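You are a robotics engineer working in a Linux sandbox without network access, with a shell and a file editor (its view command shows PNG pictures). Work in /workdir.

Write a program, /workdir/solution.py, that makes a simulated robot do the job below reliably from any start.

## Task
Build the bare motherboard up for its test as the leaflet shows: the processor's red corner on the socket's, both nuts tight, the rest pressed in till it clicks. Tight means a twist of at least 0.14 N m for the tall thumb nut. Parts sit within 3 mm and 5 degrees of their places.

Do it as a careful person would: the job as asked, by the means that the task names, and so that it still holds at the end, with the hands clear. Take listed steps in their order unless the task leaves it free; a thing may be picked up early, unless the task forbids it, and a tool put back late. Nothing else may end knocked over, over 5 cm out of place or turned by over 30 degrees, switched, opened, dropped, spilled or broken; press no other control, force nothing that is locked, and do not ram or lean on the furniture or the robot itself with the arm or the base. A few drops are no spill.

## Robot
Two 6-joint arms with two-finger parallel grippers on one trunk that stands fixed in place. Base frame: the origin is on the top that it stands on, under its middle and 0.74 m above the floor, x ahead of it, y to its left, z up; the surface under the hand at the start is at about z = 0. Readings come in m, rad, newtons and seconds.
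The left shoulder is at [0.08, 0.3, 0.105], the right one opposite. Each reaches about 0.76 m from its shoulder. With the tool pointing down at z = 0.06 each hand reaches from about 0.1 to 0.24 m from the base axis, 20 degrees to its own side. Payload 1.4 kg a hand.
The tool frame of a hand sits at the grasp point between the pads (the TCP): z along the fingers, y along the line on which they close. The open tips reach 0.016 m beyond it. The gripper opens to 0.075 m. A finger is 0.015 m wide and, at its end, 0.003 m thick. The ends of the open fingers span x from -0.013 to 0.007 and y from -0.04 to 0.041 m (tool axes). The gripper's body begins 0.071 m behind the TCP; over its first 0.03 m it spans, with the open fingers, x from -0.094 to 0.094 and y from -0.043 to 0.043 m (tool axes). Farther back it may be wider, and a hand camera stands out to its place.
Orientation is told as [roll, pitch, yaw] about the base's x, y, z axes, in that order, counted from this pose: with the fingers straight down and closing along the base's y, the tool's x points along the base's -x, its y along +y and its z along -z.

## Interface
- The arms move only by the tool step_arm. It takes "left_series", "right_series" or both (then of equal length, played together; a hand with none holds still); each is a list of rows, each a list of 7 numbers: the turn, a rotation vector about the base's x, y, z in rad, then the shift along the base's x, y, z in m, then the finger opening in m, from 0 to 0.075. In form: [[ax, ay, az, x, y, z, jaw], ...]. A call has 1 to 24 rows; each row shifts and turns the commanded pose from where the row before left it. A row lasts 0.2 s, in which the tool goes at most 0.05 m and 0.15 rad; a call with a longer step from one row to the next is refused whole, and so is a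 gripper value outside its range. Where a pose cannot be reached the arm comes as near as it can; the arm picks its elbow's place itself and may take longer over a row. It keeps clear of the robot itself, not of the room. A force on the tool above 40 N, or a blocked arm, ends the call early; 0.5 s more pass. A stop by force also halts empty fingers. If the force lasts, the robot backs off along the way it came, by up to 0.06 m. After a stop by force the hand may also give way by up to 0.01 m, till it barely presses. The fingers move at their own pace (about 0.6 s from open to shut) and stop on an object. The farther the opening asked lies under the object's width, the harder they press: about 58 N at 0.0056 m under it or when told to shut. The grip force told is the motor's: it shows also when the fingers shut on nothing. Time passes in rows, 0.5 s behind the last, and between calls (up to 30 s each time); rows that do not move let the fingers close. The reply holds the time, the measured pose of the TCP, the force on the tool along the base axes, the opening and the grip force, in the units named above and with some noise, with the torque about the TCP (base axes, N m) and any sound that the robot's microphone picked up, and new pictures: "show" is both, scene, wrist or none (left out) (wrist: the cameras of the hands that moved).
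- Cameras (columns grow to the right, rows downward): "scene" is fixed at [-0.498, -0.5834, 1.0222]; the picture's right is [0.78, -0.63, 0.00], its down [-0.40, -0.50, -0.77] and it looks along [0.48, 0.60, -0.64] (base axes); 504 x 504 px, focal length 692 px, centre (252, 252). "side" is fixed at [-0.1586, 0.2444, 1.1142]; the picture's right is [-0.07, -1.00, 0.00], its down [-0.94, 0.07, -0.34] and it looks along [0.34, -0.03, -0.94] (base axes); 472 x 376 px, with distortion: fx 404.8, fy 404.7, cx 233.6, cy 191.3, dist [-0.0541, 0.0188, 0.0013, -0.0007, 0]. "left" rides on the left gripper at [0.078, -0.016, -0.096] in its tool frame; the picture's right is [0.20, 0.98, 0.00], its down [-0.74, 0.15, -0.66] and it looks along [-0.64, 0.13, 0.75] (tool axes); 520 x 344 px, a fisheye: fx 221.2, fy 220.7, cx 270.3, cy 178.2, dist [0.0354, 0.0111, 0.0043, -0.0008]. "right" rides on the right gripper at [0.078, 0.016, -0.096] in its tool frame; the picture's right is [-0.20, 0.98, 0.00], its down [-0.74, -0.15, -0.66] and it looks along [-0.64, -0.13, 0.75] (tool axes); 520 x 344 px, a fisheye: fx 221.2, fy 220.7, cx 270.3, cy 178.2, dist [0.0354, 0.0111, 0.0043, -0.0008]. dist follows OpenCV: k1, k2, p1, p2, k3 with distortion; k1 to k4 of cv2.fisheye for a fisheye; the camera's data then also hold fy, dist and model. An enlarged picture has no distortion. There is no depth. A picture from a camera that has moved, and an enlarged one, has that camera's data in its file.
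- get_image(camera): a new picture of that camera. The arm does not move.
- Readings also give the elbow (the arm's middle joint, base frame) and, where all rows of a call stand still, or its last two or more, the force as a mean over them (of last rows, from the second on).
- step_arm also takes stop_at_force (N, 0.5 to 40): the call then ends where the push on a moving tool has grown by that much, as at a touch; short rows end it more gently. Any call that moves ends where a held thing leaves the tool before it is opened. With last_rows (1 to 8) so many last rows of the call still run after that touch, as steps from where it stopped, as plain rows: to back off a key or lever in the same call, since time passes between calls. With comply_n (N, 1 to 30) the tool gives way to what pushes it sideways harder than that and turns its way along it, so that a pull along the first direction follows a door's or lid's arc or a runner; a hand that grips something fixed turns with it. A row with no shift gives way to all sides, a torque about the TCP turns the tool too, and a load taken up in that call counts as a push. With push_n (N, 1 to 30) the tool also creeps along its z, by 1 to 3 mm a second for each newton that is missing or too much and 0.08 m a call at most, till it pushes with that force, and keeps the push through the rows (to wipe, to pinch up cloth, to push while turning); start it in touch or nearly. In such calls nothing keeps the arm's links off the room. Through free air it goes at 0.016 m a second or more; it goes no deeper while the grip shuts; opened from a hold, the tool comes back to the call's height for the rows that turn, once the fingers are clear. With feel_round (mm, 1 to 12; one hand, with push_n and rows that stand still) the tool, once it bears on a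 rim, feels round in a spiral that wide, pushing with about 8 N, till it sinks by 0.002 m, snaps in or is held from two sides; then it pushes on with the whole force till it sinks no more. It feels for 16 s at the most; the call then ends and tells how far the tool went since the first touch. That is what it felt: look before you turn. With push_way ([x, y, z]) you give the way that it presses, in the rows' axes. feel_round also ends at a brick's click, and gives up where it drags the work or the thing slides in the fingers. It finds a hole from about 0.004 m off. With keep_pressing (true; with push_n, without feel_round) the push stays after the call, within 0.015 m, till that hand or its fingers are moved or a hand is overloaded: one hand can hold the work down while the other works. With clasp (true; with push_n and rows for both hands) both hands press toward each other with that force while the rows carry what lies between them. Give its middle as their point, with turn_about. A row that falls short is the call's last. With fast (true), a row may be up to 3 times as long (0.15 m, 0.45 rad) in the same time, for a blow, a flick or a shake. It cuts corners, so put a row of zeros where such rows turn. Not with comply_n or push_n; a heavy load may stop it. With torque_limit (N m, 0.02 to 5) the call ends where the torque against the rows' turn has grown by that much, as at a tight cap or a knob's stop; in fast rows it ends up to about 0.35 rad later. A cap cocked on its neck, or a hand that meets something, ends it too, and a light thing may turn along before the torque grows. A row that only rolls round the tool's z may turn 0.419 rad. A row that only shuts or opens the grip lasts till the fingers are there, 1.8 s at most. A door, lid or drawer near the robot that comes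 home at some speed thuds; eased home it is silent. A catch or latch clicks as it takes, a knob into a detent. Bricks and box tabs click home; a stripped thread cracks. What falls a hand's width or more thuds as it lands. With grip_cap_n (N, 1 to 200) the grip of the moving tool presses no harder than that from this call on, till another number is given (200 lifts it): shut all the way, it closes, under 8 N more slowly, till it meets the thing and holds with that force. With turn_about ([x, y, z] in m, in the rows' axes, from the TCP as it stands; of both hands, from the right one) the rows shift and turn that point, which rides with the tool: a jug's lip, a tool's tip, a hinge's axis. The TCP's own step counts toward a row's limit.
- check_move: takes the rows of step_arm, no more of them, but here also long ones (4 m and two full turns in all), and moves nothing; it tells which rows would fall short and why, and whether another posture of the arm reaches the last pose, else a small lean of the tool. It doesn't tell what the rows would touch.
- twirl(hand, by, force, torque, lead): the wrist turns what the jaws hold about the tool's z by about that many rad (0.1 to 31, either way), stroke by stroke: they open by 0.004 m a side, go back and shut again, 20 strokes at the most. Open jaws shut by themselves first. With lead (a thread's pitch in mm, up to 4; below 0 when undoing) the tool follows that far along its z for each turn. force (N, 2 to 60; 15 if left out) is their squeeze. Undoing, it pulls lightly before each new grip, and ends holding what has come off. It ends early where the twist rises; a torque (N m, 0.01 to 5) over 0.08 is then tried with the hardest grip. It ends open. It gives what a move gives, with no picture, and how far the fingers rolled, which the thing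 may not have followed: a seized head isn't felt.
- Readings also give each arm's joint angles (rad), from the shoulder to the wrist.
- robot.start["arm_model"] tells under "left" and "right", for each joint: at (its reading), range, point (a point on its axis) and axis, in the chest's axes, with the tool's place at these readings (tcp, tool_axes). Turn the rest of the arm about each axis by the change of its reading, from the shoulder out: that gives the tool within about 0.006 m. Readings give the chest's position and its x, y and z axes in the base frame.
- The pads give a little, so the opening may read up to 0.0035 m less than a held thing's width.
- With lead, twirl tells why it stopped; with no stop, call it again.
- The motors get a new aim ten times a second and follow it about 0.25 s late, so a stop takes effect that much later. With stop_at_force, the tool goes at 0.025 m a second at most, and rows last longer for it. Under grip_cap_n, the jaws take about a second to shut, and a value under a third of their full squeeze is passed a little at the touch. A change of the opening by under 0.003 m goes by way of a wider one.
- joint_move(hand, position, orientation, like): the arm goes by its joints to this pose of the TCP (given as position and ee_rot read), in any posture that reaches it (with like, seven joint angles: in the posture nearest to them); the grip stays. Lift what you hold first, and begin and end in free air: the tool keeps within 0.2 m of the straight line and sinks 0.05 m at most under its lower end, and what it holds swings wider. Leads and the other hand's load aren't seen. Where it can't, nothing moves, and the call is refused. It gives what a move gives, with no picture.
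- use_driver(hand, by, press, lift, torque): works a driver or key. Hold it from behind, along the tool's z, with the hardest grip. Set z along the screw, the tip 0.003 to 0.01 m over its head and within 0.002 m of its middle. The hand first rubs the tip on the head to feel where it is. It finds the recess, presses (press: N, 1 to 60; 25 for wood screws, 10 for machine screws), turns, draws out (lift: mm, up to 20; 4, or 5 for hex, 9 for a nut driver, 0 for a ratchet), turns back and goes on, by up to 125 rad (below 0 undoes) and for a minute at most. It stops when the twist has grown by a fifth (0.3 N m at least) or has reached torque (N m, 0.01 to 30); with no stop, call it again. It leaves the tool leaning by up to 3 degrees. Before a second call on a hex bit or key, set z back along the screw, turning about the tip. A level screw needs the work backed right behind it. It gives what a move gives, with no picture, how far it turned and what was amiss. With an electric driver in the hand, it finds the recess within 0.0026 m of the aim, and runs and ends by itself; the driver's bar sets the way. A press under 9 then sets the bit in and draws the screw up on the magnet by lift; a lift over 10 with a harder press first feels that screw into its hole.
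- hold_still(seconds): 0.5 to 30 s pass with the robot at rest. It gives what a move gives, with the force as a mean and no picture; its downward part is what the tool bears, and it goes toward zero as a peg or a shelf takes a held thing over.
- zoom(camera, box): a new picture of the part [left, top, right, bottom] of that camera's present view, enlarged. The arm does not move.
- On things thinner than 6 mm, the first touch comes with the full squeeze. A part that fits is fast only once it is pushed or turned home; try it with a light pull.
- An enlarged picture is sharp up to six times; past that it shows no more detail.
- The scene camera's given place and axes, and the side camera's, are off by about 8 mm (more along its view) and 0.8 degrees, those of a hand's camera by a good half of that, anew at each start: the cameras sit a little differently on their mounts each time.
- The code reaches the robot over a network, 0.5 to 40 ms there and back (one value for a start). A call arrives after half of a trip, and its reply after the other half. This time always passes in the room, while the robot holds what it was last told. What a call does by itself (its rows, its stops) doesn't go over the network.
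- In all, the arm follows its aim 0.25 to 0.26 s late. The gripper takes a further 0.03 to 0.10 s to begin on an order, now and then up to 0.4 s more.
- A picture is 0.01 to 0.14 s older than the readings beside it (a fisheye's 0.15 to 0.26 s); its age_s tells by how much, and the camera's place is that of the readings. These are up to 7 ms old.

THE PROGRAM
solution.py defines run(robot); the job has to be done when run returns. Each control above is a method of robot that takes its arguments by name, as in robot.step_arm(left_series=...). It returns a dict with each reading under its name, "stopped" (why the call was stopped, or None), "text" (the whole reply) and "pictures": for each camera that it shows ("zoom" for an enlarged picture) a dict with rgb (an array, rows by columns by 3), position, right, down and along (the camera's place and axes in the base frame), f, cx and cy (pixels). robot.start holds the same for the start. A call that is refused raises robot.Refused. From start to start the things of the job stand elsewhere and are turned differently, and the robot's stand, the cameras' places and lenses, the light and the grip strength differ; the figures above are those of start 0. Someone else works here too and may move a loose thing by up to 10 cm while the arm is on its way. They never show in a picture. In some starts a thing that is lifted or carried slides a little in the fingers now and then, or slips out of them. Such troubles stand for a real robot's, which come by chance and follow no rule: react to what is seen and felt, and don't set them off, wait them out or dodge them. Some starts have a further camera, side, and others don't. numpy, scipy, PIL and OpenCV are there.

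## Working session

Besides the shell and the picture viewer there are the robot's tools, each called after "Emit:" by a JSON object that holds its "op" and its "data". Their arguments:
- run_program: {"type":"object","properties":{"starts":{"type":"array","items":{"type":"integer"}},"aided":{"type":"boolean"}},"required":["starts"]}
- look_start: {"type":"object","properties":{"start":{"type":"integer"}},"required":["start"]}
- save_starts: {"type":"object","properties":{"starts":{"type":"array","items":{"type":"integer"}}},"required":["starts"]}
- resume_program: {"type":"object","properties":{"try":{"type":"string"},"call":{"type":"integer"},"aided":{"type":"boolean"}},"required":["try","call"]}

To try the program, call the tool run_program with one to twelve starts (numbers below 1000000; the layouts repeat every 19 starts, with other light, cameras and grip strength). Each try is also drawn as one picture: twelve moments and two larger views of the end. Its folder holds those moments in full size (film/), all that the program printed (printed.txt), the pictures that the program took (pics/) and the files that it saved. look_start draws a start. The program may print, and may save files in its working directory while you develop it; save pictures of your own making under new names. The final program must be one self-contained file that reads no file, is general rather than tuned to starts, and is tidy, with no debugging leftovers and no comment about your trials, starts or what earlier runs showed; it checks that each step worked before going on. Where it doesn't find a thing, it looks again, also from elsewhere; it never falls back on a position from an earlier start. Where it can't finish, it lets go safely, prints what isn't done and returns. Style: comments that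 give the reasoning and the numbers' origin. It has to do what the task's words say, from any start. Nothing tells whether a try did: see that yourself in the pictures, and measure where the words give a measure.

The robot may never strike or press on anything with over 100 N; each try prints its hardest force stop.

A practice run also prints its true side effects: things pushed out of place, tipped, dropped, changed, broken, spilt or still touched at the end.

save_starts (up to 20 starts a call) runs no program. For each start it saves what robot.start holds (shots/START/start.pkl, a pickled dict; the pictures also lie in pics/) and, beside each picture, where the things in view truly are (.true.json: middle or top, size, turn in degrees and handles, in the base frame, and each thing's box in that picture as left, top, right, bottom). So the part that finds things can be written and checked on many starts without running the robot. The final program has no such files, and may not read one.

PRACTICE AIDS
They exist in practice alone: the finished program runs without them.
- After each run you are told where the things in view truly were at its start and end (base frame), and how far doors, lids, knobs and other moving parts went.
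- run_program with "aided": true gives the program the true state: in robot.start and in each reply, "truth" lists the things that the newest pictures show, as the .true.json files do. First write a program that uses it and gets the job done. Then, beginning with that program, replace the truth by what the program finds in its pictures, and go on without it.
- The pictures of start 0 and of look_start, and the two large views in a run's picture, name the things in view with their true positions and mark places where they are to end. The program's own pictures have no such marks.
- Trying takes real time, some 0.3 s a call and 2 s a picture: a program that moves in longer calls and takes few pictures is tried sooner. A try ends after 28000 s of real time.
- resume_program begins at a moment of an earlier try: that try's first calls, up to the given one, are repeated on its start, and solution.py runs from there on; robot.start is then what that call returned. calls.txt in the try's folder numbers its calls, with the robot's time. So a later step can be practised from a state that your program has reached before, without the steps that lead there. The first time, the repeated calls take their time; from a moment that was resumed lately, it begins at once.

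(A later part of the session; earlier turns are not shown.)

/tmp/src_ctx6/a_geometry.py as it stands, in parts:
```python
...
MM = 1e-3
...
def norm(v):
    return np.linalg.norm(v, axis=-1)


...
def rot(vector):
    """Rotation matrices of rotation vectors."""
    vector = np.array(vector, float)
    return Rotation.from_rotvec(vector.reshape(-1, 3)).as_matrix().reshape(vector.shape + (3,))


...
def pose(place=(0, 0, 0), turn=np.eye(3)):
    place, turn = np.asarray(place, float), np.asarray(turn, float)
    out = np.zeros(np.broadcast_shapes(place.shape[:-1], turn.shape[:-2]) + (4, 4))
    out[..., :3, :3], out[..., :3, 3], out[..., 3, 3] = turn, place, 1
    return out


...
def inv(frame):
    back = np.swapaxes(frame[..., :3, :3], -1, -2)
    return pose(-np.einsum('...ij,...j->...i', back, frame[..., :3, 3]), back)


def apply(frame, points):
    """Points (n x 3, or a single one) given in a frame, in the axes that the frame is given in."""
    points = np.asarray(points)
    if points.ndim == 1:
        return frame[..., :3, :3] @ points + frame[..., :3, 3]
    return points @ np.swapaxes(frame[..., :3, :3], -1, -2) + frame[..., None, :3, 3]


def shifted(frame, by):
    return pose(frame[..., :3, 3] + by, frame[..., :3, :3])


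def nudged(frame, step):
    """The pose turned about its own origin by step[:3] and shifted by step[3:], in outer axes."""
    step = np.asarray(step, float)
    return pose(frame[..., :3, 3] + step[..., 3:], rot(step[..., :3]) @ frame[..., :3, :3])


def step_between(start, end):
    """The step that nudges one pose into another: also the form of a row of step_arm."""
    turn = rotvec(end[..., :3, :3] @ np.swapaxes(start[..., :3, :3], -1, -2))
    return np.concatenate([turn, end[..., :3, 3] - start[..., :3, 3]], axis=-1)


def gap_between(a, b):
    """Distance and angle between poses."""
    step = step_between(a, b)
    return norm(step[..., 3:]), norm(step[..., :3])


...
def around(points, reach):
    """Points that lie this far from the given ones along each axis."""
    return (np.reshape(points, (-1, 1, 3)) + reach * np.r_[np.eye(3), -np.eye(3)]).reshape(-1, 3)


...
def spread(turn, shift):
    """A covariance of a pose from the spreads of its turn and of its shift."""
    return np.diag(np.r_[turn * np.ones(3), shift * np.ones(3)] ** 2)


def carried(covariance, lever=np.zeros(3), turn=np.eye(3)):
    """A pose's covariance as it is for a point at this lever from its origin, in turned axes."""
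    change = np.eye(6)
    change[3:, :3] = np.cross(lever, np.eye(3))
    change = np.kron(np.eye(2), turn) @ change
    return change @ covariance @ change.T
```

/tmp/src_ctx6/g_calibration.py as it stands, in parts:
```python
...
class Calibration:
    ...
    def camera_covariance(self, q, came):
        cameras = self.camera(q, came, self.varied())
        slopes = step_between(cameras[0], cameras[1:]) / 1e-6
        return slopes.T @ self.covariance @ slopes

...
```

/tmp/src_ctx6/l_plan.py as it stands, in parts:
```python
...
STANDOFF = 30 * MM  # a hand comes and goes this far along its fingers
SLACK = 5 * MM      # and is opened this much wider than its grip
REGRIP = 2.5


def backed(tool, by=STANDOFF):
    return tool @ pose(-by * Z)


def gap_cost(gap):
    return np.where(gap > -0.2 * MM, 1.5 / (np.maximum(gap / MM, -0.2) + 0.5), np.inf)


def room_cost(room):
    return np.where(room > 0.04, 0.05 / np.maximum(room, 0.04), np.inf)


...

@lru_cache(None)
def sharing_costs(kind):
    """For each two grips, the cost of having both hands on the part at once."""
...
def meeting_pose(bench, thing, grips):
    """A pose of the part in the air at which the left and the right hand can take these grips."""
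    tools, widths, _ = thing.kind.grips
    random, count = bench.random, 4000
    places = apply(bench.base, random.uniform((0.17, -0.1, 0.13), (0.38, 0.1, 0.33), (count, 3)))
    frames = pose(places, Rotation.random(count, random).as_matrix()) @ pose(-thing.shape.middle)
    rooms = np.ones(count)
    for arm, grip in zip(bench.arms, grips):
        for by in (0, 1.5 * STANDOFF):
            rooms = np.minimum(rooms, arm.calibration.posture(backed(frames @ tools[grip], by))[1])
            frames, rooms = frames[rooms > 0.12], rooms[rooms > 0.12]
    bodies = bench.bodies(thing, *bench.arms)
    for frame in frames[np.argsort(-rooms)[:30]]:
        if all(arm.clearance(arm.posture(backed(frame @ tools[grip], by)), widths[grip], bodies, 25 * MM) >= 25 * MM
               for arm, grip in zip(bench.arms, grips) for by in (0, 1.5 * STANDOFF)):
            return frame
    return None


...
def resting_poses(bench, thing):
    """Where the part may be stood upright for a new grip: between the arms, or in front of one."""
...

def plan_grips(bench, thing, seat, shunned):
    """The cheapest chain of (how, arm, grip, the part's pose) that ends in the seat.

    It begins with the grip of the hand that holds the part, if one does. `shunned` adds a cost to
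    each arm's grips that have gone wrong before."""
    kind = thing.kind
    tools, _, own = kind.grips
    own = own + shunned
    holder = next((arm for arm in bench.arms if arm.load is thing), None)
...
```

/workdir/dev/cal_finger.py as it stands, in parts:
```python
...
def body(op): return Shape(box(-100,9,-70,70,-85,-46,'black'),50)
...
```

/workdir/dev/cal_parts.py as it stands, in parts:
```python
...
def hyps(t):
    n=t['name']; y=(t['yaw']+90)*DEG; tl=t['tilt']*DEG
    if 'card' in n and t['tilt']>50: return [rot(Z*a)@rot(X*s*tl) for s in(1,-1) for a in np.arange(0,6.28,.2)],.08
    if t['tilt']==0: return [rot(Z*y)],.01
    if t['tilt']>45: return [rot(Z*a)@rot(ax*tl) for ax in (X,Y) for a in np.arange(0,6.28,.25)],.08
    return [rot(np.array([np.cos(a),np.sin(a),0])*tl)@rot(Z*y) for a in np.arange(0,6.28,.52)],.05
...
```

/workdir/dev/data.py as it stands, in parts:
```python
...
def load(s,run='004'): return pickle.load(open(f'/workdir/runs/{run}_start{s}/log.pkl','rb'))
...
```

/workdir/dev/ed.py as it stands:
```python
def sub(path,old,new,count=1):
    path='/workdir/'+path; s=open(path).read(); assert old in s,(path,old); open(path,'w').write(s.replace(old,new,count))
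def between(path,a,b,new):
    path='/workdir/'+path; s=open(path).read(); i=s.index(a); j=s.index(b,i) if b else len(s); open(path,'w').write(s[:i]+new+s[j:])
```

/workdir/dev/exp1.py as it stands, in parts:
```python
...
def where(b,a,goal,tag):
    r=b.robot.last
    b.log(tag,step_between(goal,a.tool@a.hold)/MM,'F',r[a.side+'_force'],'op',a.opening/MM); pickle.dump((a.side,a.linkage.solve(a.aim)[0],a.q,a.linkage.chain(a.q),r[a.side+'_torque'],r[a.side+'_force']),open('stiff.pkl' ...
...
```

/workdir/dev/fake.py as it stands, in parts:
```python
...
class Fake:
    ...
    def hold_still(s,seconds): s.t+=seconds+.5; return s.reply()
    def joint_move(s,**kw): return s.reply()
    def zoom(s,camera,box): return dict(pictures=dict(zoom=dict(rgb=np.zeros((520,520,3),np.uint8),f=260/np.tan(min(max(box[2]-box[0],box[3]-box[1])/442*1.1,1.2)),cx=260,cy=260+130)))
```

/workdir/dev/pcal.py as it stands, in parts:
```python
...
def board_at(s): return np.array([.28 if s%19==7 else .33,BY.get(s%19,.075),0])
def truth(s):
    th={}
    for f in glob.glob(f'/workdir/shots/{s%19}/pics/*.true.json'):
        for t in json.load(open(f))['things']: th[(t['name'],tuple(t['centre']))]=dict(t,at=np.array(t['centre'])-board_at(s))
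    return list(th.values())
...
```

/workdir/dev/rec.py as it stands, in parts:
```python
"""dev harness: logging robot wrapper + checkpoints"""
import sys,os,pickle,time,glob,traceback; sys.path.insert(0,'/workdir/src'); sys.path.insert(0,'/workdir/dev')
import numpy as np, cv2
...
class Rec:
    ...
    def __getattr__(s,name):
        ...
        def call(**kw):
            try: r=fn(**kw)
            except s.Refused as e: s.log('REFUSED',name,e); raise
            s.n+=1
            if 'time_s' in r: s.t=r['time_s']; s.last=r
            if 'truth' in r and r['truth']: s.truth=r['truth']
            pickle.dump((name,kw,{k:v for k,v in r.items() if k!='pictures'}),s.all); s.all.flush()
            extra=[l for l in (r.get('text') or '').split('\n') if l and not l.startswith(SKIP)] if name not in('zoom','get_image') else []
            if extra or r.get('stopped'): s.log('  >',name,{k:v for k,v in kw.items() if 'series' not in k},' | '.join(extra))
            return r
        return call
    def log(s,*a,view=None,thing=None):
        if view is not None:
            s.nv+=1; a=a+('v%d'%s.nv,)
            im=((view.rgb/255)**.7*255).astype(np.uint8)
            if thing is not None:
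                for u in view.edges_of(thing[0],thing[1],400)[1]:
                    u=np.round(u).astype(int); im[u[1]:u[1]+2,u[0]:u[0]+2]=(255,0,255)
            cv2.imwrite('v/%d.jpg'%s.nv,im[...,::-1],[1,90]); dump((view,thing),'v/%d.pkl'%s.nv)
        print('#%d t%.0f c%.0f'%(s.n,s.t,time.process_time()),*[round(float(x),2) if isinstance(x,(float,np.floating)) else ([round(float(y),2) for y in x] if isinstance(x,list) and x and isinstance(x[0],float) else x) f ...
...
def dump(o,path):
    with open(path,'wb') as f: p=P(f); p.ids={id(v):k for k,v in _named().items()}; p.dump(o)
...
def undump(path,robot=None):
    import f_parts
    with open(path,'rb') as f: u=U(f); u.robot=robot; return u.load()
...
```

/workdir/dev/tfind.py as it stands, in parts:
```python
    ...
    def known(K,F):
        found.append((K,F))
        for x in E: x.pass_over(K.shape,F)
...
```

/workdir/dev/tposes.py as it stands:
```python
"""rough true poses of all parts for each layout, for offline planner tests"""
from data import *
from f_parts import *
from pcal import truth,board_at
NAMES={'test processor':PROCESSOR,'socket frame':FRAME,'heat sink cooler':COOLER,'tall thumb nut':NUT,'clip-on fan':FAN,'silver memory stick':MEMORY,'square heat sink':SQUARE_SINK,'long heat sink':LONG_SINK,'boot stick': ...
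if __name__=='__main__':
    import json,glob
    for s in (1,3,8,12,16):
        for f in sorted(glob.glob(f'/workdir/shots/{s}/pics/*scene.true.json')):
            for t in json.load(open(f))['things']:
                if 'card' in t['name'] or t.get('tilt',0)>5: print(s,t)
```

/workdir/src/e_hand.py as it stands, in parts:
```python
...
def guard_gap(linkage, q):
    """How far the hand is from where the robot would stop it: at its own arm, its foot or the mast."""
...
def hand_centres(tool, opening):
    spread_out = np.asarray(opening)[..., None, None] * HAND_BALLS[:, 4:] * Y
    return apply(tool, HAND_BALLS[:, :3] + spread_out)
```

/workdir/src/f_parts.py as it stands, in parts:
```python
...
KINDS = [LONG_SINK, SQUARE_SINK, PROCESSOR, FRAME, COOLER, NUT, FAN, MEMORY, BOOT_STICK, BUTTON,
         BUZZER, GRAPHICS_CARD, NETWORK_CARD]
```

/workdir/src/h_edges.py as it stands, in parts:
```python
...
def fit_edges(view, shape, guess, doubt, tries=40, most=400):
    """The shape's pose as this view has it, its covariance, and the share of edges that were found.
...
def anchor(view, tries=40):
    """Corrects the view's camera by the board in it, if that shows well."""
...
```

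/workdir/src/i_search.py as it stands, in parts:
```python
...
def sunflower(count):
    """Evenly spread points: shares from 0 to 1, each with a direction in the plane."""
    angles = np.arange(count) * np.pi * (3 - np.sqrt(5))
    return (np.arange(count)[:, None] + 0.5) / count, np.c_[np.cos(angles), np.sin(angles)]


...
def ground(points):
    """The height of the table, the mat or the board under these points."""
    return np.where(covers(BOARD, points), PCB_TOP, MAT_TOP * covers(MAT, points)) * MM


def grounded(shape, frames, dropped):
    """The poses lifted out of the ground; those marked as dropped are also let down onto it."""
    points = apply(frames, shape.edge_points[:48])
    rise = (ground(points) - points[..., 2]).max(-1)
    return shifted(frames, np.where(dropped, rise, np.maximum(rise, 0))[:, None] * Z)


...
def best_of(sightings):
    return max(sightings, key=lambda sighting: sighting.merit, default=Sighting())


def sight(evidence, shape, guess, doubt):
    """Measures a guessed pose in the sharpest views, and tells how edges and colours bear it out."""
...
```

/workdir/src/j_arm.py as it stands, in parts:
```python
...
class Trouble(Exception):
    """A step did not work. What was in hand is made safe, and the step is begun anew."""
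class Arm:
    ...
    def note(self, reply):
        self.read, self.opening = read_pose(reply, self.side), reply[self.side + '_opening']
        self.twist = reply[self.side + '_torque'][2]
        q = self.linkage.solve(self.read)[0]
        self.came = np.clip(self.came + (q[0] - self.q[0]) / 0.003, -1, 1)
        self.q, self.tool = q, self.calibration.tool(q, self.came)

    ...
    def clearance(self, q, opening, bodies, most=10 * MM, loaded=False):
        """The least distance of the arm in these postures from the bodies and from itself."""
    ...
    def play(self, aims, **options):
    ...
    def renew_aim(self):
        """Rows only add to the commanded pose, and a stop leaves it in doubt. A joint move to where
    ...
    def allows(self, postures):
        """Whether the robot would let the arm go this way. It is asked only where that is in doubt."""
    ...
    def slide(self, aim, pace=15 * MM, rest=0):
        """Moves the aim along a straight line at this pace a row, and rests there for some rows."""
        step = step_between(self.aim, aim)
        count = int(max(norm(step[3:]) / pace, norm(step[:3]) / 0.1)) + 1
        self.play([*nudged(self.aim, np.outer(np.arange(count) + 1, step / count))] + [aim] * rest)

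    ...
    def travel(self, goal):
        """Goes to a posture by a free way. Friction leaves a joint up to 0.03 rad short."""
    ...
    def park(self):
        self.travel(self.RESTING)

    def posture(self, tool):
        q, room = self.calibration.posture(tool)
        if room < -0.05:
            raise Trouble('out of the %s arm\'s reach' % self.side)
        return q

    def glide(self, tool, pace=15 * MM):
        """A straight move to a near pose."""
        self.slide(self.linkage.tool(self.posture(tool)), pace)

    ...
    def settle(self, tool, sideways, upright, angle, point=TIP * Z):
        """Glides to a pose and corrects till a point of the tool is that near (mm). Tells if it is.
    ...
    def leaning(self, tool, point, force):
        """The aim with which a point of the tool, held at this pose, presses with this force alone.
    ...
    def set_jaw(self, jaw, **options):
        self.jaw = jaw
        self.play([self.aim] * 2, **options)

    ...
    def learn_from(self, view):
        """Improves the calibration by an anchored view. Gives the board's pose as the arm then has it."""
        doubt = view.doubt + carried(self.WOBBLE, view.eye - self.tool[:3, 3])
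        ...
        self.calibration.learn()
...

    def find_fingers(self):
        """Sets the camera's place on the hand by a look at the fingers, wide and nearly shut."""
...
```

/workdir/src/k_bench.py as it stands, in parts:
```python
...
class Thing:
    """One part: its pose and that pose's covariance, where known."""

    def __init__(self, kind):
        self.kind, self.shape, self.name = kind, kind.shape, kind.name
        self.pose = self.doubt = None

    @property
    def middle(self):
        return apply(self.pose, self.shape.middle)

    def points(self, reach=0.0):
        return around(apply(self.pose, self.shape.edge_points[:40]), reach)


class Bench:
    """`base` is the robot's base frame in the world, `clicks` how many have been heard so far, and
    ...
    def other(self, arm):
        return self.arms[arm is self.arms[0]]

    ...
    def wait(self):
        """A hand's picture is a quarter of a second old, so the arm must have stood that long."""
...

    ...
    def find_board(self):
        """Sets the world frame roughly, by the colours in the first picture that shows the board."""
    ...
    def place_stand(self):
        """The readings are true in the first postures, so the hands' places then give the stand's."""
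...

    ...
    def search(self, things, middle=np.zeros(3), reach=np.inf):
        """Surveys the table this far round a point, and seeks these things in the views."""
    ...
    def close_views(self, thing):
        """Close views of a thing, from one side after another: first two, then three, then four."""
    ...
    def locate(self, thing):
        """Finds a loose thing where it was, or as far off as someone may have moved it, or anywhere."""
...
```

```bash
cd /workdir; cat > /tmp/e3.py <<'EOF'
import sys; sys.path.insert(0,'/workdir/dev')
from ed import *
f='src/l_plan.py'
between(f,"def room_cost","@lru_cache",'''def posture_costs(arm, tools):
    """The postures for these tool poses, and a cost that grows near a joint's end or the guard."""
    q, room = arm.calibration.posture(tools)
    guard = guard_gap(arm.linkage, q)
    costs = 0.05 / np.maximum(room, 0.04) + np.exp(-guard / (12 * MM))
    return q, np.where((room > 0.04) & (guard > -15 * MM), costs, np.inf)


def visit(tool, lift):
    """The tool's poses as it comes to a grip and lifts the part."""
    return np.stack([backed(tool, share * STANDOFF) for share in (1, 0.6, 0.3, 0)] + [shifted(tool, lift * Z)], -3)


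def reach_costs(bench, thing, frame, lift=STANDOFF):
    """For each arm and grip, the cost of getting the hand to the part at this pose, and both away."""
    tools, widths, _ = thing.kind.grips
    costs = np.full((2, len(tools)), np.inf)
    downward = np.flatnonzero((frame @ tools)[:, 2, 2] < -0.4)
    at = frame @ tools[downward]
    for arm, row in zip(bench.arms, costs):
        q, strain = posture_costs(arm, visit(at, lift))
        within = np.isfinite(strain).all(1)
        if within.any():
            grips = downward[within]
            bodies = bench.bodies(thing, *bench.arms) + bench.other(arm).bodies(arm.RESTING)
            gaps = arm.clearance(q[within], widths[grips, None] + SLACK, bodies, 8 * MM).min(1)
            row[grips] = gap_cost(gaps) + strain[within].max(1) + 1 + at[within, 2, 2]
    return costs


''')
sub(f,'''            rooms = np.minimum(rooms, arm.calibration.posture(backed(frames @ tools[grip], by))[1])
            frames, rooms = frames[rooms > 0.12], rooms[rooms > 0.12]
''','''            strain = np.maximum(strain, posture_costs(arm, backed(frames @ tools[grip], by))[1])
            frames, strain = frames[strain < 0.4], strain[strain < 0.4]
''')
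sub(f,"    rooms = np.ones(count)\n","    strain = np.zeros(count)\n")
sub(f,"np.argsort(-rooms)[:30]","np.argsort(strain)[:30]")
between(f,"def plan_grips",None,'''def lying_pose(arm):
    """A free place for the load as it is held: upright if it stands, else on a broad side."""
    bench, thing, random, count = arm.bench, arm.load, arm.bench.random, 4000
    places = apply(bench.base, random.uniform((0.15, -0.35, 0), (0.42, 0.35, 0), (count, 3)))
    frames = pose(places, rot(np.outer(random.uniform(0, 2 * np.pi, count), Z))) @ SIDES[random.integers(24, size=count)]
    frames = grounded(thing.shape, frames @ pose(-thing.shape.middle), True)
    # Where the fingers reach below the part, it has that far to fall.
    hand = hand_centres(frames @ inv(arm.hold), arm.width + SLACK)
    fall = np.maximum((ground(hand) + HAND_RADII + 1 * MM - hand[..., 2]).max(1), 0)
    frames = shifted(frames, fall[:, None] * Z)
    q, strain = posture_costs(arm, visit(frames @ inv(arm.hold), STANDOFF))
    height = apply(frames, thing.shape.middle)[:, 2] - ground(places)
    costs = 5 * strain.max(1) + fall / (2 * MM) + height / (8 * MM) - 2 * thing.kind.stands * frames[:, 2, 2]
    bodies = [body for body in bench.bodies(arm) if body[0] not in (MAT, TABLE)]
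    for k in np.argsort(costs)[:np.isfinite(costs).sum()]:
        if arm.clearance(q[k], arm.width + SLACK, bodies, 15 * MM, True).min() >= 15 * MM:
            return frames[k]
    raise Trouble('there is no room to put it down')


Step = namedtuple('Step', 'how arm grip pose')


def plan_grips(bench, thing, seat):
    """The cheapest chain of steps that ends in the seat, each with the part's pose in it.

    It begins with the grip of the hand that holds the part, if one does."""
    kind, holder = thing.kind, bench.holder(thing)
    tools, _, own = kind.grips
    own = own + thing.shunned
    if holder:
        first = np.full(own.shape, np.inf)
        shift, turn = gap_between(tools, inv(holder.hold))
        first[bench.arms.index(holder), np.argmin(shift + 0.03 * turn)] = 0
    else:
        first = reach_costs(bench, thing, thing.pose)
    goals, lift = shifted(seat @ kind.turns, kind.drop * Z), kind.entry - kind.drop + HOVER
    lasts = np.array([reach_costs(bench, thing, goal, lift) for goal in goals])
    # A part goes in best from straight above its middle.
    lasts += 3 * (1 + tools[:, 2, 2]) + norm(apply(tools, 0.7 * TIP * Z)[:, :2]) / 0.04
    rests, resting, sharing = None, np.full((1, *own.shape), np.inf), np.full((len(tools),) * 2, np.inf)
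    meetings = {}

    def allowed(costs, side, grip, frame, lift=STANDOFF):
        """Asks the robot about a grip, and strikes it from the costs if it is refused."""
        arm = bench.arms[side]
        q = arm.calibration.posture(visit(frame @ tools[grip], lift))[0]
        if guard_gap(arm.linkage, q).min() < 40 * MM and not arm.allows([arm.RESTING, *q]):
            bench.log('refused', arm.side, grip, guard_gap(arm.linkage, q).min() / MM)
            costs[side, grip] = np.inf
        return np.isfinite(costs[side, grip])

    for _ in range(150):
        if rests is None and (first + own + lasts.min(0)).min() > 2 * REGRIP:
            rests, sharing = resting_poses(bench, thing), sharing_costs(kind).copy()
            resting = np.array([reach_costs(bench, thing, rest) for rest in rests] + [resting[0]])
        # ahead[k] is the cost from each grip on, with k changes of grip at the most.
        ahead = [own + lasts.min(0)]
        for _ in range(3):
            handed = np.array([(sharing + ahead[-1][1]).min(1), (sharing.T + ahead[-1][0]).min(1)])
            rested = (resting + (resting + ahead[-1]).min((1, 2), keepdims=True)).min(0)
            ahead.append(np.minimum(ahead[0], own + REGRIP + np.minimum(handed, rested)))
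        total = first + ahead.pop()
        if not np.isfinite(total.min()):
            break
        side, grip = np.unravel_index(np.argmin(total), total.shape)
        chain = [] if holder else [Step('pick', bench.arms[side], grip, thing.pose)]
        sound = holder or allowed(first, side, grip, thing.pose)
        while ahead and sound:
            later = ahead.pop()
            handed = (sharing.T if side else sharing)[grip] + later[1 - side]
            rested = resting[:, side, grip, None, None] + resting + later
            if lasts[:, side, grip].min() <= REGRIP + min(handed.min(), rested.min()):
                break
            if rested.min() < handed.min():
                rest, *taken = np.unravel_index(np.argmin(rested), rested.shape)
                sound = all(allowed(resting[rest], *each, rests[rest]) for each in ((side, grip), taken))
                side, grip = taken
                chain.append(Step('rest', bench.arms[side], grip, rests[rest]))
                continue
            pair = (np.argmin(handed), grip) if side else (grip, np.argmin(handed))
            if pair not in meetings:
                meetings[pair] = meeting_pose(bench, thing, pair)
            sound = meetings[pair] is not None
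            if not sound:
                left, right = (gap_between(tools, tools[k])[1] < 0.1 for k in pair)
                sharing[np.ix_(left, right)] = np.inf
            side, grip = 1 - side, pair[1 - side]
            chain.append(Step('hand', bench.arms[side], grip, meetings[pair]))
        turn = np.argmin(lasts[:, side, grip])
        if sound and allowed(lasts[turn], side, grip, goals[turn], lift):
            bench.log('plan', thing.name, total.min(), [(s.how, s.arm.side, int(s.grip)) for s in chain])
            return chain + [Step('seat', bench.arms[side], grip, seat @ kind.turns[turn])]
    bench.log('NO PLAN', np.isfinite(first).sum(1), np.isfinite(lasts.min(0)).sum(1))
    raise Trouble('no grip takes it to its seat')
''')
sub(f,"REGRIP = 2.5\n","HOVER = 15 * MM     # a part comes and goes this far above where it meets its socket\nREGRIP = 2.5\n")
sub('src/k_bench.py','''    """One part: its pose and that pose's covariance, where known."""
''','''    """One part: its pose and that pose's covariance, where known. `shunned` is an added cost of
    each arm's grips that went wrong, `setbacks` how often it went wrong since it was picked up."""
''')
sub('src/k_bench.py','''        self.pose = self.doubt = None
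''','''        self.pose = self.doubt = None
        self.shunned, self.setbacks = np.zeros((2, 1)), 0
''')
EOF
python3 /tmp/e3.py; cat > src/m_handle.py <<'EOF'
from l_plan import *


# ---------------------------------------------------------------------------------------------
# Handling a part
# ---------------------------------------------------------------------------------------------

# How far a part may have turned (rad) and shifted (mm) along the tool's axes: if it sits as it was
# taken, if it has slid, and if it has swung. The pads centre it and keep it flat between them.
HOLD_DOUBTS = np.array([[(0.01, 0.015, 0.005), (0.8, 0.25, 0.6)], [(0.03, 0.15, 0.01), (4, 0.3, 4)],
                        [(0.05, 0.5, 0.03), (7, 0.5, 7)]])


def holds_load(arm):
    return arm.opening > max(min(arm.width - 1 * MM, 0.8 * arm.width), 0.2 * MM)


def check_hold(arm):
    """Measures how the load sits in the fingers."""
    thing = arm.load
    arm.bench.wait()
    if not holds_load(arm):
        raise Trouble('it has slipped out of the fingers')
    view = arm.view(thing.points(10 * MM), thing)
    guess, pads, fits = arm.tool @ arm.grasp, apply(arm.tool, 0.7 * TIP * Z), []
    for turn, shift in HOLD_DOUBTS:
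        doubt = carried(carried(spread(turn, shift * MM), turn=arm.tool[:3, :3]), guess[:3, 3] - pads)
        fits.append(fit_edges(view, thing.shape, guess, doubt, 300 if fits else 30))
    slid = np.argmax([quality - 0.06 * k for k, (_, _, quality) in enumerate(fits)])
    frame, _, quality = fits[slid]
    arm.bench.log('hold', thing.name, [f[2] for f in fits], step_between(arm.grasp, inv(arm.tool) @ frame) / MM, at=(thing, frame), view=view)
    if quality < 0.35:
        raise Trouble('it does not sit in the fingers as it should')
    thing.pose, arm.hold = frame, inv(arm.tool) @ frame
    arm.grasp = arm.hold if slid else arm.grasp


def overlap(shape, tool):
    """How far a hand must back off from a grip till its fingers are past the part."""
    x, _, z = apply(inv(tool), shape.edge_points).T
    return np.max(np.interp(x / MM, (-55, -9, 10, 40), (-43, 16, 16, -43)) * MM - z)


def take(arm, thing, grip):
    """Comes to the thing, looks at it once more from there, and shuts the fingers on it."""
    tool, width = thing.kind.grips[0][grip], thing.kind.grips[1][grip]
    arm.jaw = width + SLACK
    arm.travel(arm.posture(backed(thing.pose @ tool)))
    view = arm.view(thing.points(10 * MM), thing)
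    doubt = thing.doubt + carried(view.doubt, thing.pose[:3, 3] - view.eye) + spread(0.01, 0.3 * MM)
    seen, _, quality = fit_edges(view, thing.shape, thing.pose, doubt, 100)
    arm.bench.log('take', thing.name, quality, step_between(thing.pose, seen) / MM, at=(thing, seen), view=view)
    if quality < 0.45:
        raise Trouble('it is not where it was seen')
    target = seen @ tool
    if not (arm.settle(backed(target, min(overlap(thing.shape, tool) + 6 * MM, STANDOFF)), 1.2, 1.2, 0.015)
            and arm.settle(target, 0.9, 0.6, 0.015)):
        raise Trouble('something keeps the fingers from it')
    # Shutting centres the part and squares it to the pads; the rest of the miss stays.
    miss = step_between(pose(TIP * Z), inv(target) @ arm.tool @ pose(TIP * Z)) * [1, 1, 0, 1, 0, 1]
    arm.set_jaw(0, grip_cap_n=200)
    arm.bench.log('shut', arm.opening / MM, width / MM, miss / MM)
    # The pads give by about a millimetre.
    if abs(arm.opening + 1 * MM - width) > 3 * MM or arm.opening < 0.2 * MM:
        raise Trouble('the fingers did not shut on it')
    arm.load, arm.width = thing, arm.opening
    arm.hold = arm.grasp = inv(backed(tool @ nudged(pose(TIP * Z), miss), TIP))


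def let_go(arm):
    arm.load = None
    arm.set_jaw(arm.opening + SLACK + 1 * MM)
    arm.glide(backed(arm.tool), 8 * MM)


def pick(arm, thing, grip):
    arm.bench.other(arm).park()
    take(arm, thing, grip)
    arm.shift(STANDOFF * Z, 6 * MM)
    check_hold(arm)


def set_down(arm, frame):
    thing = arm.load
    arm.travel(arm.posture(shifted(frame, STANDOFF * Z) @ inv(arm.hold)))
    arm.settle(shifted(frame, 3 * MM * Z) @ inv(arm.hold), 2, 1, 0.02)
    arm.shift(-3.5 * MM * Z, 2 * MM)
    let_go(arm)
    thing.pose, thing.doubt = frame, spread(0.03, 2 * MM)


def hand_over(taker, thing, grip, frame):
    giver = taker.bench.other(taker)
    giver.travel(giver.posture(frame @ inv(giver.hold)))
    check_hold(giver)
    camera = giver.tool @ giver.calibration.eye
    thing.doubt = (carried(giver.calibration.camera_covariance(giver.q, giver.came), thing.pose[:3, 3] - camera[:3, 3])
                   + spread(0.01, 1 * MM))
    take(taker, thing, grip)
    let_go(giver)
    giver.park()
    check_hold(taker)


def hover(arm, goal):
    """Brings the load over its seat. Gives the seat's pose as this arm has it there."""
    thing, above = arm.load, shifted(goal, (arm.load.kind.entry + HOVER) * Z)
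    arm.travel(arm.posture(above @ inv(arm.hold)))
    view = arm.view(around(goal[:3, 3], 0.09))
    if anchor(view):
        board = arm.learn_from(view)  # DEV
        arm.bench.log('board', step_between(goal, board @ goal) / MM)
        goal = board @ goal  # DEV: goal = arm.learn_from(view) @ goal
    check_hold(arm)
    lowest = arm.posture(shifted(goal, thing.kind.drop * Z) @ inv(arm.hold))
    if arm.clearance(lowest, arm.opening, arm.bench.bodies(arm)) < -1.5 * MM:
        raise Trouble('as it is held, the fingers would not let it down')
    return goal


def press_home(arm, goal):
    """Lowers the load from just over its seat and presses ever harder. Tells whether it went home."""
    bench, thing, kind, clicks = arm.bench, arm.load, arm.load.kind, arm.bench.clicks

    def height():
        return thing.pose[2, 3] - goal[2, 3]

    def upright():
        return shifted(goal, max(height(), -2 * MM) * Z) @ inv(arm.hold)

    def home():
        return bench.clicks > clicks if kind.clicks else height() - kind.drop < min(kind.entry / 2, 2.5 * MM)

    arm.shift(-min(kind.entry + 4 * MM, 9 * MM) * Z, 2.5 * MM)
    bench.log('down', step_between(goal, thing.pose) / MM)
    if 5 * MM < height() < kind.entry - 3 * MM:  # it is on the studs
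        arm.shift((kind.drop - height()) * Z, 2.5 * MM)
    # The latches take up to 14 N. A part that bears on the rim is not pressed as hard.
    for force in (3, 6, 10, 15, 20) if kind.clicks else (2, 5):
        if home() and (kind.clicks or kind.drop or force > 2) or (force > 10 and height() > kind.entry - 1.2 * MM):
            break
        arm.slide(arm.leaning(upright(), arm.hold[:3, 3], -force * Z), 4 * MM, rest=1)
        bench.log('push', force, step_between(goal, thing.pose) / MM, np.array(bench.robot.last[arm.side + '_force']))
    done = home()
    arm.glide(upright() if done else arm.tool, 4 * MM)
    return done or bench.clicks > clicks


def insert(arm, goal):
    """Puts the load in its seat. If it stays on the rim, it is tried a little farther aside each time."""
    share, way = sunflower(8)
    for aside in np.r_[[(0, 0)], 1.7 * MM * np.sqrt(share) * way]:
        aim = shifted(hover(arm, goal), np.r_[aside, 0])
        for above, sideways, upright in ((7, 1, 3), (2.3, 0.45, 1.1)):
            arm.settle(shifted(aim, (arm.load.kind.entry + above * MM) * Z) @ inv(arm.hold),
                       sideways, upright, 0.008, arm.hold[:3, 3])
        arm.bench.log('hover', aside / MM, step_between(aim, arm.load.pose) / MM)
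        if press_home(arm, aim):
            return let_go(arm)
        arm.shift((aim[2, 3] + arm.load.kind.entry + HOVER - arm.load.pose[2, 3]) * Z, 5 * MM)
    raise Trouble('it does not go into its seat')


def check_seat(bench, thing, goal):
    """Looks whether every corner of the part is down and where it belongs."""
    kind, shape, thing.pose = thing.kind, thing.shape, goal
    guesses = goal @ (SPINS[::2] if len(kind.turns) == 1 else SPINS[:1])
    # What has clicked is down; what lies on a rim is too high by its entry.
    highest = 3 * MM if kind.clicks else min(0.6 * kind.entry, 2.5 * MM)
    for evidence in bench.close_views(thing):
        seen = best_of(sight(evidence, shape, guess, spread(turn, shift * MM))
                       for guess in guesses for turn, shift in ((0.01, 0.4), (0.03, 1))[:2 - kind.clicks])
        bench.log('seated?', thing.name, seen.quality, seen.quality and step_between(goal, seen.pose) / MM, at=(thing, seen.pose), view=evidence[-1].view)
        if seen.quality > 0.45:
            off = apply(seen.pose, shape.corners) - apply(goal, shape.corners)
            if off[:, 2].max() < highest and norm(off[:, :2]).max() < 3 * MM:
                thing.pose, thing.doubt = seen.pose, seen.doubt
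                return
    raise Trouble('it is not in its seat')


def install(bench, thing, seat):
    """Takes a part to its seat from wherever it is. After two setbacks in hand it is put down first."""
    holder = bench.holder(thing)
    thing.setbacks = thing.setbacks + 1 if holder else 0
    if thing.setbacks > 1:
        set_down(holder, lying_pose(holder))
        thing.setbacks = 0
    if not thing.setbacks:
        bench.locate(thing)
    tools = thing.kind.grips[0]
    for how, arm, grip, frame in plan_grips(bench, thing, seat):
        try:
            if how == 'rest':
                set_down(bench.holder(thing), frame)
            if how == 'hand':
                hand_over(arm, thing, grip, frame)
            elif how == 'seat':
                insert(arm, frame)
                check_seat(bench, thing, frame)
            else:
                pick(arm, thing, grip)
        except Trouble:
            shift, turn = gap_between(tools, tools[grip])
            alike = np.exp(-(shift / (10 * MM)) ** 2 - (turn / 0.4) ** 2)
            thing.shunned = thing.shunned + np.outer([each is arm for each in bench.arms], alike)
            raise


def recover(bench):
    """After trouble, empty hands draw back and park, and a hand with a load lifts it clear."""
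    bench.wait()
    for arm in bench.arms:
        if arm.adrift:
            arm.renew_aim()
        if arm.load and not holds_load(arm):
            thing, arm.load = arm.load, None
            thing.pose = grounded(thing.shape, thing.pose[None], True)[0]
    for arm in sorted(bench.arms, key=lambda arm: bool(arm.load)):
        if not arm.load and arm.jaw == 0:
            arm.set_jaw(arm.opening + SLACK)
        if arm.clearance(arm.q, arm.opening, bench.bodies(arm), loaded=True) < 8 * MM:
            arm.shift(20 * MM * (Z if arm.load else -arm.tool[:3, 2]), 5 * MM)
        if not arm.load:
            arm.park()
EOF
cat > src/n_nuts.py <<'EOF'
from m_handle import *


# ---------------------------------------------------------------------------------------------
# Turning the thumb nuts
# ---------------------------------------------------------------------------------------------

PITCH = 0.7 * MM     # of the M4 studs
BAR_TOP = 46.6 * MM  # where a nut meets the cooler's bar
# The twist is read with some 0.06 N m of the wrist's friction in it, and 0.03 N m of noise. At this
# reading the nut bears the 0.14 N m that is asked for, and half as much again.
TIGHT = 0.28


def over_nut(nut, yaws, rise=0.0):
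    """Tool poses with the fingertips 7 mm down the nut's head, but above the cooler's rim."""
    tips = max(nut.pose[2, 3] + 30 * MM, 75.5 * MM)
    return pose([*nut.pose[:2, 3], tips + TIP + rise], rot(np.outer(yaws, Z)) @ np.diag([-1.0, 1, -1]))


def longest_stroke(bench, nut):
    """The arm that can turn the nut farthest at a time, and the clockwise yaws of its stroke."""
    yaws, strokes = np.arange(0, -4 * np.pi, -1 / 16), []
    for arm in bench.arms:
        q, room = arm.calibration.posture(np.array([over_nut(nut, yaws, rise) for rise in (0, 12 * MM)]))
        free = ((room > 0.04) & (guard_gap(arm.linkage, q) > 25 * MM) & (np.abs(q[..., 5]) < 1.8)).all(0)
        strokes += [(arm, run[1:]) for run in np.split(yaws, np.flatnonzero(~free))]
    arm, yaws = max(strokes, key=lambda stroke: len(stroke[1]))
    if len(yaws) < 6:
        raise Trouble('no hand can turn it')
    return arm, yaws


def stroke(arm, nut, yaws, firmly):
    """Grips the nut, turns it and goes back. A light grip slips before it can do harm; a firm one
    turns step by step and stops once the nut is tight. Gives the angle and the highest twist."""
    def aims(rise):
        return arm.linkage.tool(arm.calibration.posture(over_nut(nut, yaws, rise))[0])

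    arm.bench.other(arm).park()
    arm.jaw = 26 * MM
    arm.travel(arm.posture(over_nut(nut, yaws, 12 * MM)[0]))
    if not all(arm.settle(over_nut(nut, yaws, rise)[0], 1.3, 1.2, 0.02) for rise in (10 * MM, 0)):
        raise Trouble('something keeps the fingers from it')
    arm.set_jaw(0, grip_cap_n=200 if firmly else 10)
    turning, k, twists, highest = aims(-1.5 * MM), 0, [0.0], 0.0  # a little low, so that the thread bites
    while k < len(yaws) - 1 and highest < TIGHT:
        snug = twists[-1] > TIGHT / 2 or k < 2
        end = min(k + (1 if snug else 4) if firmly else len(yaws), len(yaws) - 1)
        arm.play(turning[end:k:-2][::-1])
        if firmly and snug:
            arm.bench.wait()  # the nut creeps on for a moment
        k, twists = end, twists + [arm.twist]
        highest = max(highest, np.mean(twists[-2:]))
    arm.bench.log('stroke', firmly, k, (np.array(twists[1:]) * 100).astype(int), arm.opening / MM)
    arm.glide(arm.tool)
    arm.set_jaw(26 * MM)
    arm.shift(12 * MM * Z)
    arm.play(aims(12 * MM)[k::-2])
    return yaws[0] - yaws[k], highest


def run_down(bench, nut, seat):
    """Spins a nut down to just short of the bar: tight on one side alone, it would tip the cooler."""
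    nut.pose = pose([*seat[:2, 3], nut.pose[2, 3]])
    arm, yaws = longest_stroke(bench, nut)
    left = 2 * (seat[2, 3] - BAR_TOP)
    while nut.pose[2, 3] > BAR_TOP + 0.7 * MM:
        if left < 0:
            raise Trouble('it does not run down its stud')
        lead = stroke(arm, nut, yaws, False)[0] / (2 * np.pi) * PITCH
        left, nut.pose = left - lead, shifted(nut.pose, -lead * Z)
        view = arm.view(around(nut.middle, 0.07), nut)
        anchor(view)
        seen, _, quality = fit_edges(view, nut.shape, nut.pose, spread(0.01, np.array([0.2, 0.2, 1]) * MM))
        bench.log('nut', quality, nut.pose[2, 3] / MM, seen[2, 3] / MM, at=(nut, seen), view=view)
        if quality > 0.5:
            nut.pose[2, 3] = (nut.pose[2, 3] + seen[2, 3]) / 2


def tighten(bench, nut):
    """Turns a nut till it is tight, or till the pads have slipped on it twice when it nearly was.
    Gives the angle that this took."""
    arm, yaws = longest_stroke(bench, nut)
    total, slipped = 0.0, 0.0
    while total < 50:  # rad: more than the whole thread
        angle, twist = stroke(arm, nut, yaws, True)
        total, slipped = total + angle, slipped + angle * (twist > 0.8 * TIGHT)
        if twist >= TIGHT or slipped > 2 * np.pi:
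            return total
    raise Trouble('a nut does not get tight')


def tighten_in_turn(bench, nuts):
    """Each nut that is tightened may ease the other, so they take turns till one hardly moves."""
    for k in range(8):
        if tighten(bench, nuts[1 - k % 2]) < 0.8 and k > 1:
            return
    raise Trouble('the nuts do not stay tight')
EOF
cat > src/o_job.py <<'EOF'
from n_nuts import *


# ---------------------------------------------------------------------------------------------
# The job
# ---------------------------------------------------------------------------------------------

def get_ready(bench):
    """Raises the hands, and finds the board, the arms' errors and the parts."""
    for arm in bench.arms[::-1]:
        arm.slide(nudged(arm.linkage.tool(arm.first_q), (0, -0.35, 0, 0, 0, 0.11)), 30 * MM)
    bench.find_board()
    for arm in bench.arms:
        for swing in (0, 0.6, -0.6):  # the fingers may not stand out against what lies behind them
            arm.travel(arm.RESTING + (0, 0, 0, 0, swing, 0))
            if arm.find_fingers():
                break


def find_parts(bench):
    bench.place_stand()
    for _ in range(2):
        missing = [thing for thing in bench.things if thing.pose is None]
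        if missing:
            bench.search(missing)


def fit_fan(bench, fan, cooler):
    """The fan sits in the cooler, wherever the nuts have drawn that."""
    place = min(COOLER.seats[0] @ COOLER.turns, key=lambda place: gap_between(place, cooler.pose)[1])
    install(bench, fan, cooler.pose @ inv(place) @ FAN.seats[0])


def steps(bench):
    """The leaflet's steps in their order: what each is called, and a function with its arguments."""
    def of(kind):
        return [thing for thing in bench.things if thing.kind is kind]

    yield 'finding the board', get_ready
    for arm in bench.arms:
        yield 'calibrating the %s arm' % arm.side, Bench.calibrate, arm
    yield 'finding the parts', find_parts
    for kind in KINDS:
        for thing, seat in zip(of(kind), kind.seats):
            yield ('fitting the ' + kind.name,) + ((fit_fan, thing, *of(COOLER)) if kind is FAN else (install, thing, seat))
            if kind is NUT:
                yield 'running the nut down', run_down, thing, seat
        if kind is NUT:
            yield 'tightening the nuts', tighten_in_turn, of(NUT)
            yield 'checking the cooler', lambda bench, cooler: check_seat(bench, cooler, cooler.pose), *of(COOLER)


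def persist(bench, name, action, *arguments):
    """Does a step, and after trouble begins it anew. Tells whether it was done."""
    for attempt in range(10):
        try:
            if attempt:
                recover(bench)
            action(bench, *arguments)
            return True
        except (Trouble, bench.robot.Refused) as trouble:
            bench.log('TROUBLE', name, trouble)
            print('%s: %s' % (name, trouble))
    return False


def clear_hands(bench):
    for arm in bench.arms:
        if arm.load:
            set_down(arm, lying_pose(arm))
    recover(bench)


def run(robot):
    bench = Bench(robot)
    left = list(itertools.dropwhile(lambda step: persist(bench, *step), steps(bench)))
    left += [] if persist(bench, 'clearing the hands', clear_hands) else [('clearing the hands',)]
    print('Not done: ' + ', '.join(step[0] for step in left) if left else 'The board is built up.')
EOF
cat > dev/main.py <<'EOF'
"""dev harness: the job with logging, checkpoints, and going on after a failed step"""
import os; os.environ['OMP_NUM_THREADS']='1'
from rec import *
import o_job
from o_job import *
from pcal import board_at
np.set_printoptions(precision=1,suppress=True,linewidth=250)
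def go(robot,b,first=0,last=99):
    for k,step in enumerate(list(steps(b))):
        if not first<=k<=last: continue
        dump(b,'ck_%d_%d.pkl'%(k,robot.n)); b.log('STEP',k,step[0])
        if not persist(b,*step):
            b.log('FAILED',step[0]); print('FAILED',step[0]); persist(b,'clear',clear_hands)
            if k<4: return
    persist(b,'clear',clear_hands); b.log('END')
def run(robot,resume=None,last=99):
    st=int(os.getcwd().split('start')[-1].split('_')[0]); robot=Rec(robot); robot.origin=board_at(st%19); first=0
    o_job.print=lambda *a:None
    try:
        if resume:
            b=undump(resume,robot); first=int(resume.split('ck_')[1].split('_')[0])
            for x in b.arms: x.note(robot.start)
            robot.start=dict(robot.start,pictures={x.side:x.lens for x in b.arms})
        else: b=Bench(robot)
        go(robot,b,first,last)
    except Exception: robot.log('CRASH',traceback.format_exc()); raise
EOF
cat > /tmp/e4.py <<'EOF'
import sys; sys.path.insert(0,'/workdir/dev')
from ed import *
sub('dev/rec.py','''    def log(s,*a,view=None,thing=None):
''','''    def log(s,*a,view=None,thing=None,at=None):
        if at is not None and at[1] is not None:
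            from tposes import NAMES
            th,F=at; thing=(th.shape,F); m=F[:3,:3]@th.shape.middle+F[:3,3]
            c=[(m-np.array(t['centre'])+s.origin)*1e3 for t in getattr(s,'truth',[]) if NAMES.get(t['name']) is th.kind]
            a=a+(('err',min(c,key=np.linalg.norm)) if c and a[0]!='found' else ('at',(m*1e3).astype(int)))
''')
sub('dev/rec.py',"            s.n+=1\n","            s.n+=1\n")
sub('dev/rec.py',"if name not in('zoom','get_image') else []","if name not in('zoom','get_image') and 'every row is in reach' not in r['text'] else []")
sub('dev/fake.py',"    def joint_move","    def check_move(s,**kw): assert all(0<len(v)<=24 for v in kw.values()); return dict(text='every row is in reach')\n    def joint_move")
EOF
python3 /tmp/e4.py; head -c 600 runs/014_start11/calls.txt; sleep 100; cat /tmp/o1 /tmp/o2
```

```text
1 0.9 s step_arm
2 2.9 s step_arm
3 4.8 s step_arm
4 4.8 s check_move
5 4.8 s check_move
6 4.9 s check_move
7 4.9 s check_move
8 4.9 s check_move
9 4.9 s check_move
10 4.9 s check_move
11 4.9 s check_move
12 5.0 s check_move
13 5.0 s check_move
14 5.0 s check_move
15 5.0 s check_move
16 5.0 s check_move
17 5.0 s check_move
18 5.1 s check_move
19 5.1 s check_move
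20 5.1 s check_move
21 5.1 s check_move
22 5.1 s check_move
23 5.1 s check_move
24 5.2 s check_move
25 5.2 s check_move
26 5.2 s check_move
27 5.2 s check_move
28 5.2 s check_move
29 5.2 s check_move
30 5.2 s check_move
31 5.3 s check_
```

```bash
cd /workdir; cat > dev/tfake.py <<'EOF'
"""offline control-flow and planning test: kinematic fake, vision stubbed with the true poses"""
import sys,os; sys.path.insert(0,'/workdir/dev'); st=int(sys.argv[1]); os.makedirs('/tmp/f_start%d'%st,exist_ok=True); os.chdir('/tmp/f_start%d'%st)
import main,m_handle,j_arm,h_edges,k_bench,n_nuts,o_job
from main import *
from fake import Fake
from tposes import NAMES
from cal_parts import hyps
from pcal import truth
fe=lambda view,shape,guess,doubt,*a,**k:(guess,doubt*.01,.9)
def anc(v,tries=0):
    a=min(B.arms,key=lambda a:norm((a.tool@a.calibration.eye)[:3,3]-v.eye)); v.camera=pose(-board_at(st))@a.read@a.calibration.eye; v.doubt=spread(.001,.0003); return True
for m in (m_handle,j_arm,h_edges,k_bench,n_nuts): m.fit_edges=fe; m.anchor=anc
k_bench.Evidence=lambda v:type('E',(),dict(view=v))
k_bench.seek=lambda e,K,r,x:Sighting(.5,.9,x,spread(.01,.0005)); m_handle.sight=lambda e,s,g,d:Sighting(.5,.9,g,d)
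def search(b,things,*a):
    f='/workdir/dev/views%d.pkl'%st
    T=[(K,F) for K,F,q,t in undump(f)[2]] if os.path.exists(f) else [(NAMES[t['name']],pose(t['at']-hyps(t)[0][0]@NAMES[t['name']].shape.middle,hyps(t)[0][0])) for t in truth(st) if t['name'] in NAMES]
    b.unseen=[]
    for th in things:
        k=next((k for k,x in enumerate(T) if x[0] is th.kind),None)
        if k is not None: th.pose=T.pop(k)[1]; th.doubt=spread(.01,.001)
Bench.search=search
ph=m_handle.press_home
def press(arm,goal):
    F.sound='heard: snap'; r=ph(arm,goal); F.sound=''; return True
m_handle.press_home=press
F=Fake(st); F.tw=.3; R=Rec(F); R.origin=board_at(st); log=R.log; R.log=lambda *a,**k:log(*a); B=Bench(R); main.dump=lambda *a:0
go(R,B)
EOF
sleep 120; cat /tmp/o1 /tmp/o2; time python3 dev/tfake.py 13 2>&1 | tail -5; grep -E "plan|TROUBLE|FAILED|NO |END|stroke" /tmp/f_start13/log.txt | awk '!s[$4$5$6$7]++' | cut -c1-170
```

```text
0 3 24 4 
1 2 26 4 Cproc q0.87 m0.22 3mm 3° r0.9!!
2 2 30 3 squa q0.87 m0.33 2mm 178° r0.7!!; star q0.85 m0.31 1mm 90° r0.9!!
3 2 25 1 fan q0.82 m0.43 3mm 0° r0.8!!
5 2 31 2 star q0.90 m0.37 2mm 90° r0.9!!
6 2 30 4 long q0.60 m0.07
7 2 25 0 buzz q0.87 m0.23 3mm 2° r0.9!!
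8 3 35 4 buzz q0.89 m0.28 3mm 4° r0.9!!
10 2 27 3 netw q0.92 m0.11 3mm 1° r0.9!!
11 2 25 0 long q0.89 m0.47 3mm 7° r0.9!!; squa q0.86 m0.49 3mm 2° r0.8!!
12 2 33 1 squa q0.77 m0.40 3mm 1° r0.8!!; buzz q0.75 m0.13 0mm 33° r0.7!!
13 2 26 0 
17 2 27 9 Cmemo q0.84 m0.08 4mm 2° r0.9!!
fitting the network card: no grip takes it to its seat
fitting the network card: no grip takes it to its seat
fitting the network card: no grip takes it to its seat
fitting the network card: no grip takes it to its seat
FAILED fitting the network card
#84 t108 c4 plan long heat sink 1.32 [('pick', 'right', 186)]
#121 t146 c6 plan square heat sink 6.74 [('pick', 'left', 57), ('hand', 'right', 116)]
#170 t200 c11 plan processor 7.05 [('pick', 'right', 3)]
#204 t232 c12 plan socket frame 1.51 [('pick', 'right', 185)]
#238 t266 c13 plan cooler 1.29 [('pick', 'right', 148)]
#273 t298 c15 plan thumb nut 1.64 [('pick', 'right', 132)]
#308 t339 c15 stroke False 60 [30] 20.2
#405 t500 c16 plan thumb nut 1.65 [('pick', 'right', 162)]
#439 t537 c17 stroke False 61 [30] 20.2
#545 t702 c17 stroke True 2 [30 30] 20.2
#589 t744 c22 NO PLAN [0 0] [132 168]
#589 t744 c22 TROUBLE fitting the fan no grip takes it to its seat
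#665 t854 c45 FAILED fitting the fan
#673 t868 c46 plan memory stick 1.07 [('pick', 'right', 179)]
#706 t902 c47 plan memory stick 1.06 [('pick', 'right', 179)]
#740 t939 c48 plan boot stick 1.28 [('pick', 'left', 226)]
#773 t971 c49 plan start button 1.12 [('pick', 'left', 75)]
#807 t1005 c50 plan buzzer 1.66 [('pick', 'left', 303)]
#842 t1038 c52 plan graphics card 5.84 [('pick', 'left', 213), ('hand', 'right', 24)]
#890 t1096 c54 TROUBLE fitting the network card no grip takes it to its seat
#953 t1187 c57 FAILED fitting the network card
#955 t1191 c57 END
real	0m57.616s
user	0m56.642s
sys	0m0.410s
```

```bash
cd /workdir; grep "NO PLAN" /tmp/f_start13/log.txt | tail -1; cat > dev/tplan.py <<'EOF'
"""planning costs of all parts in a layout"""
import sys,os; sys.path.insert(0,'/workdir/dev')
from main import *
from fake import Fake
from tposes import NAMES
from cal_parts import hyps
from pcal import truth
def bench(st):
    F=Fake(st); b=Bench(F); b.out=[]; b.log=lambda *a,**k:b.out.append(a); b.base=pose(-board_at(st)); b.unseen=[]
    for a in b.arms:
        a.calibration.told_base=b.base; a.calibration.values=a.calibration.values*0; a.q=a.RESTING; a.aim=a.linkage.tool(a.q); a.tool=a.calibration.tool(a.q)
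    f='/workdir/dev/views%d.pkl'%st
    T=[(K,F) for K,F,q,t in undump(f)[2]] if os.path.exists(f) else [(NAMES[t['name']],pose(t['at']-hyps(t)[0][0]@NAMES[t['name']].shape.middle,hyps(t)[0][0])) for t in truth(st) if t['name'] in NAMES]
    for th in b.things:
        k=next((k for k,x in enumerate(T) if x[0] is th.kind),None)
        if k is not None: th.pose=T.pop(k)[1]; th.doubt=spread(.01,.001)
    return b
if __name__=='__main__':
  for st in map(int,sys.argv[1:]):
    b=bench(st); o=[]
    for K in KINDS:
        for th,seat in zip([t for t in b.things if t.kind is K],K.seats):
            if th.pose is None: o.append(K.name[:4]+' ?'); continue
            try: c=plan_grips(b,th,seat); o.append('%s %.1f%s'%(K.name[:4],b.out[-1][2],''.join(s.how[0] for s in c[1:-1]))) if b.out[-1][2]>3 else 0
            except Trouble: o.append('%s NONE%s%s'%(K.name[:4],b.out[-1][1],(th.middle*1e3).astype(int)))
            th.pose=seat
    print(st,'; '.join(o))
EOF
export OMP_NUM_THREADS=1; (python3 dev/tplan.py 0 1 2 3 4 5 6 7 8 9 >/tmp/o1 2>&1 & python3 dev/tplan.py 10 11 12 13 14 15 16 17 18 > /tmp/o2 2>&1; wait); cat /tmp/o1 /tmp/o2
```

```text
#953 t1187 c57 NO PLAN [0 0] [26 18]
0 proc 6.5; buzz 14.1hh; grap 9.3hh; netw 9.6hh
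1 proc 7.0; fan NONE[0 0][-172 -344   14]; star 4.8; grap 6.1h; netw 8.0h
2 proc 6.7; thum 9.2h; grap 6.4h; netw NONE[0 0][134  68  16]
3 long 3.1; squa 3.2; proc 7.1; fan NONE[0 0][ 202 -263    6]; grap 6.6h; netw 7.6h
4 proc 6.6; thum 11.6hh; grap 8.8hh; netw 9.5hh
5 long 3.7; proc 7.0; grap 6.0h; netw 8.4h
6 proc 6.9; grap 6.3h; netw 6.2h
7 proc 8.3; grap 5.8h; netw 6.6h
8 squa NONE[0 0][-189  219    7]; proc 7.1; fan 3.4; grap 6.0h; netw NONE[0 0][167 274  15]
9 proc 6.6; buzz 10.4hh; grap 8.8hh; netw 9.3hh
10 squa 3.1; proc 6.4; buzz ?; grap 9.5hh; netw 9.4hh
11 proc 6.6; grap 5.6h; netw NONE[0 0][-126  377    4]
12 long 3.7; proc 6.8; buzz 9.7hh; grap 8.4h
13 squa 6.7h; proc 7.0; fan NONE[0 0][-184 -316    7]; grap 5.8h; netw NONE[0 0][ 25 257  17]
14 proc 6.6; grap 9.5hh; netw 8.9hh
15 proc 6.6; grap NONE[0 0][-162  218   17]; netw NONE[0 0][124  75  19]
16 proc 6.6; netw 7.2h
17 long 4.3; proc 6.6; grap 8.1h; netw NONE[0 0][ 94 361  10]
18 proc 6.9; grap 7.0h; netw NONE[0 0][-107  371   11]
```

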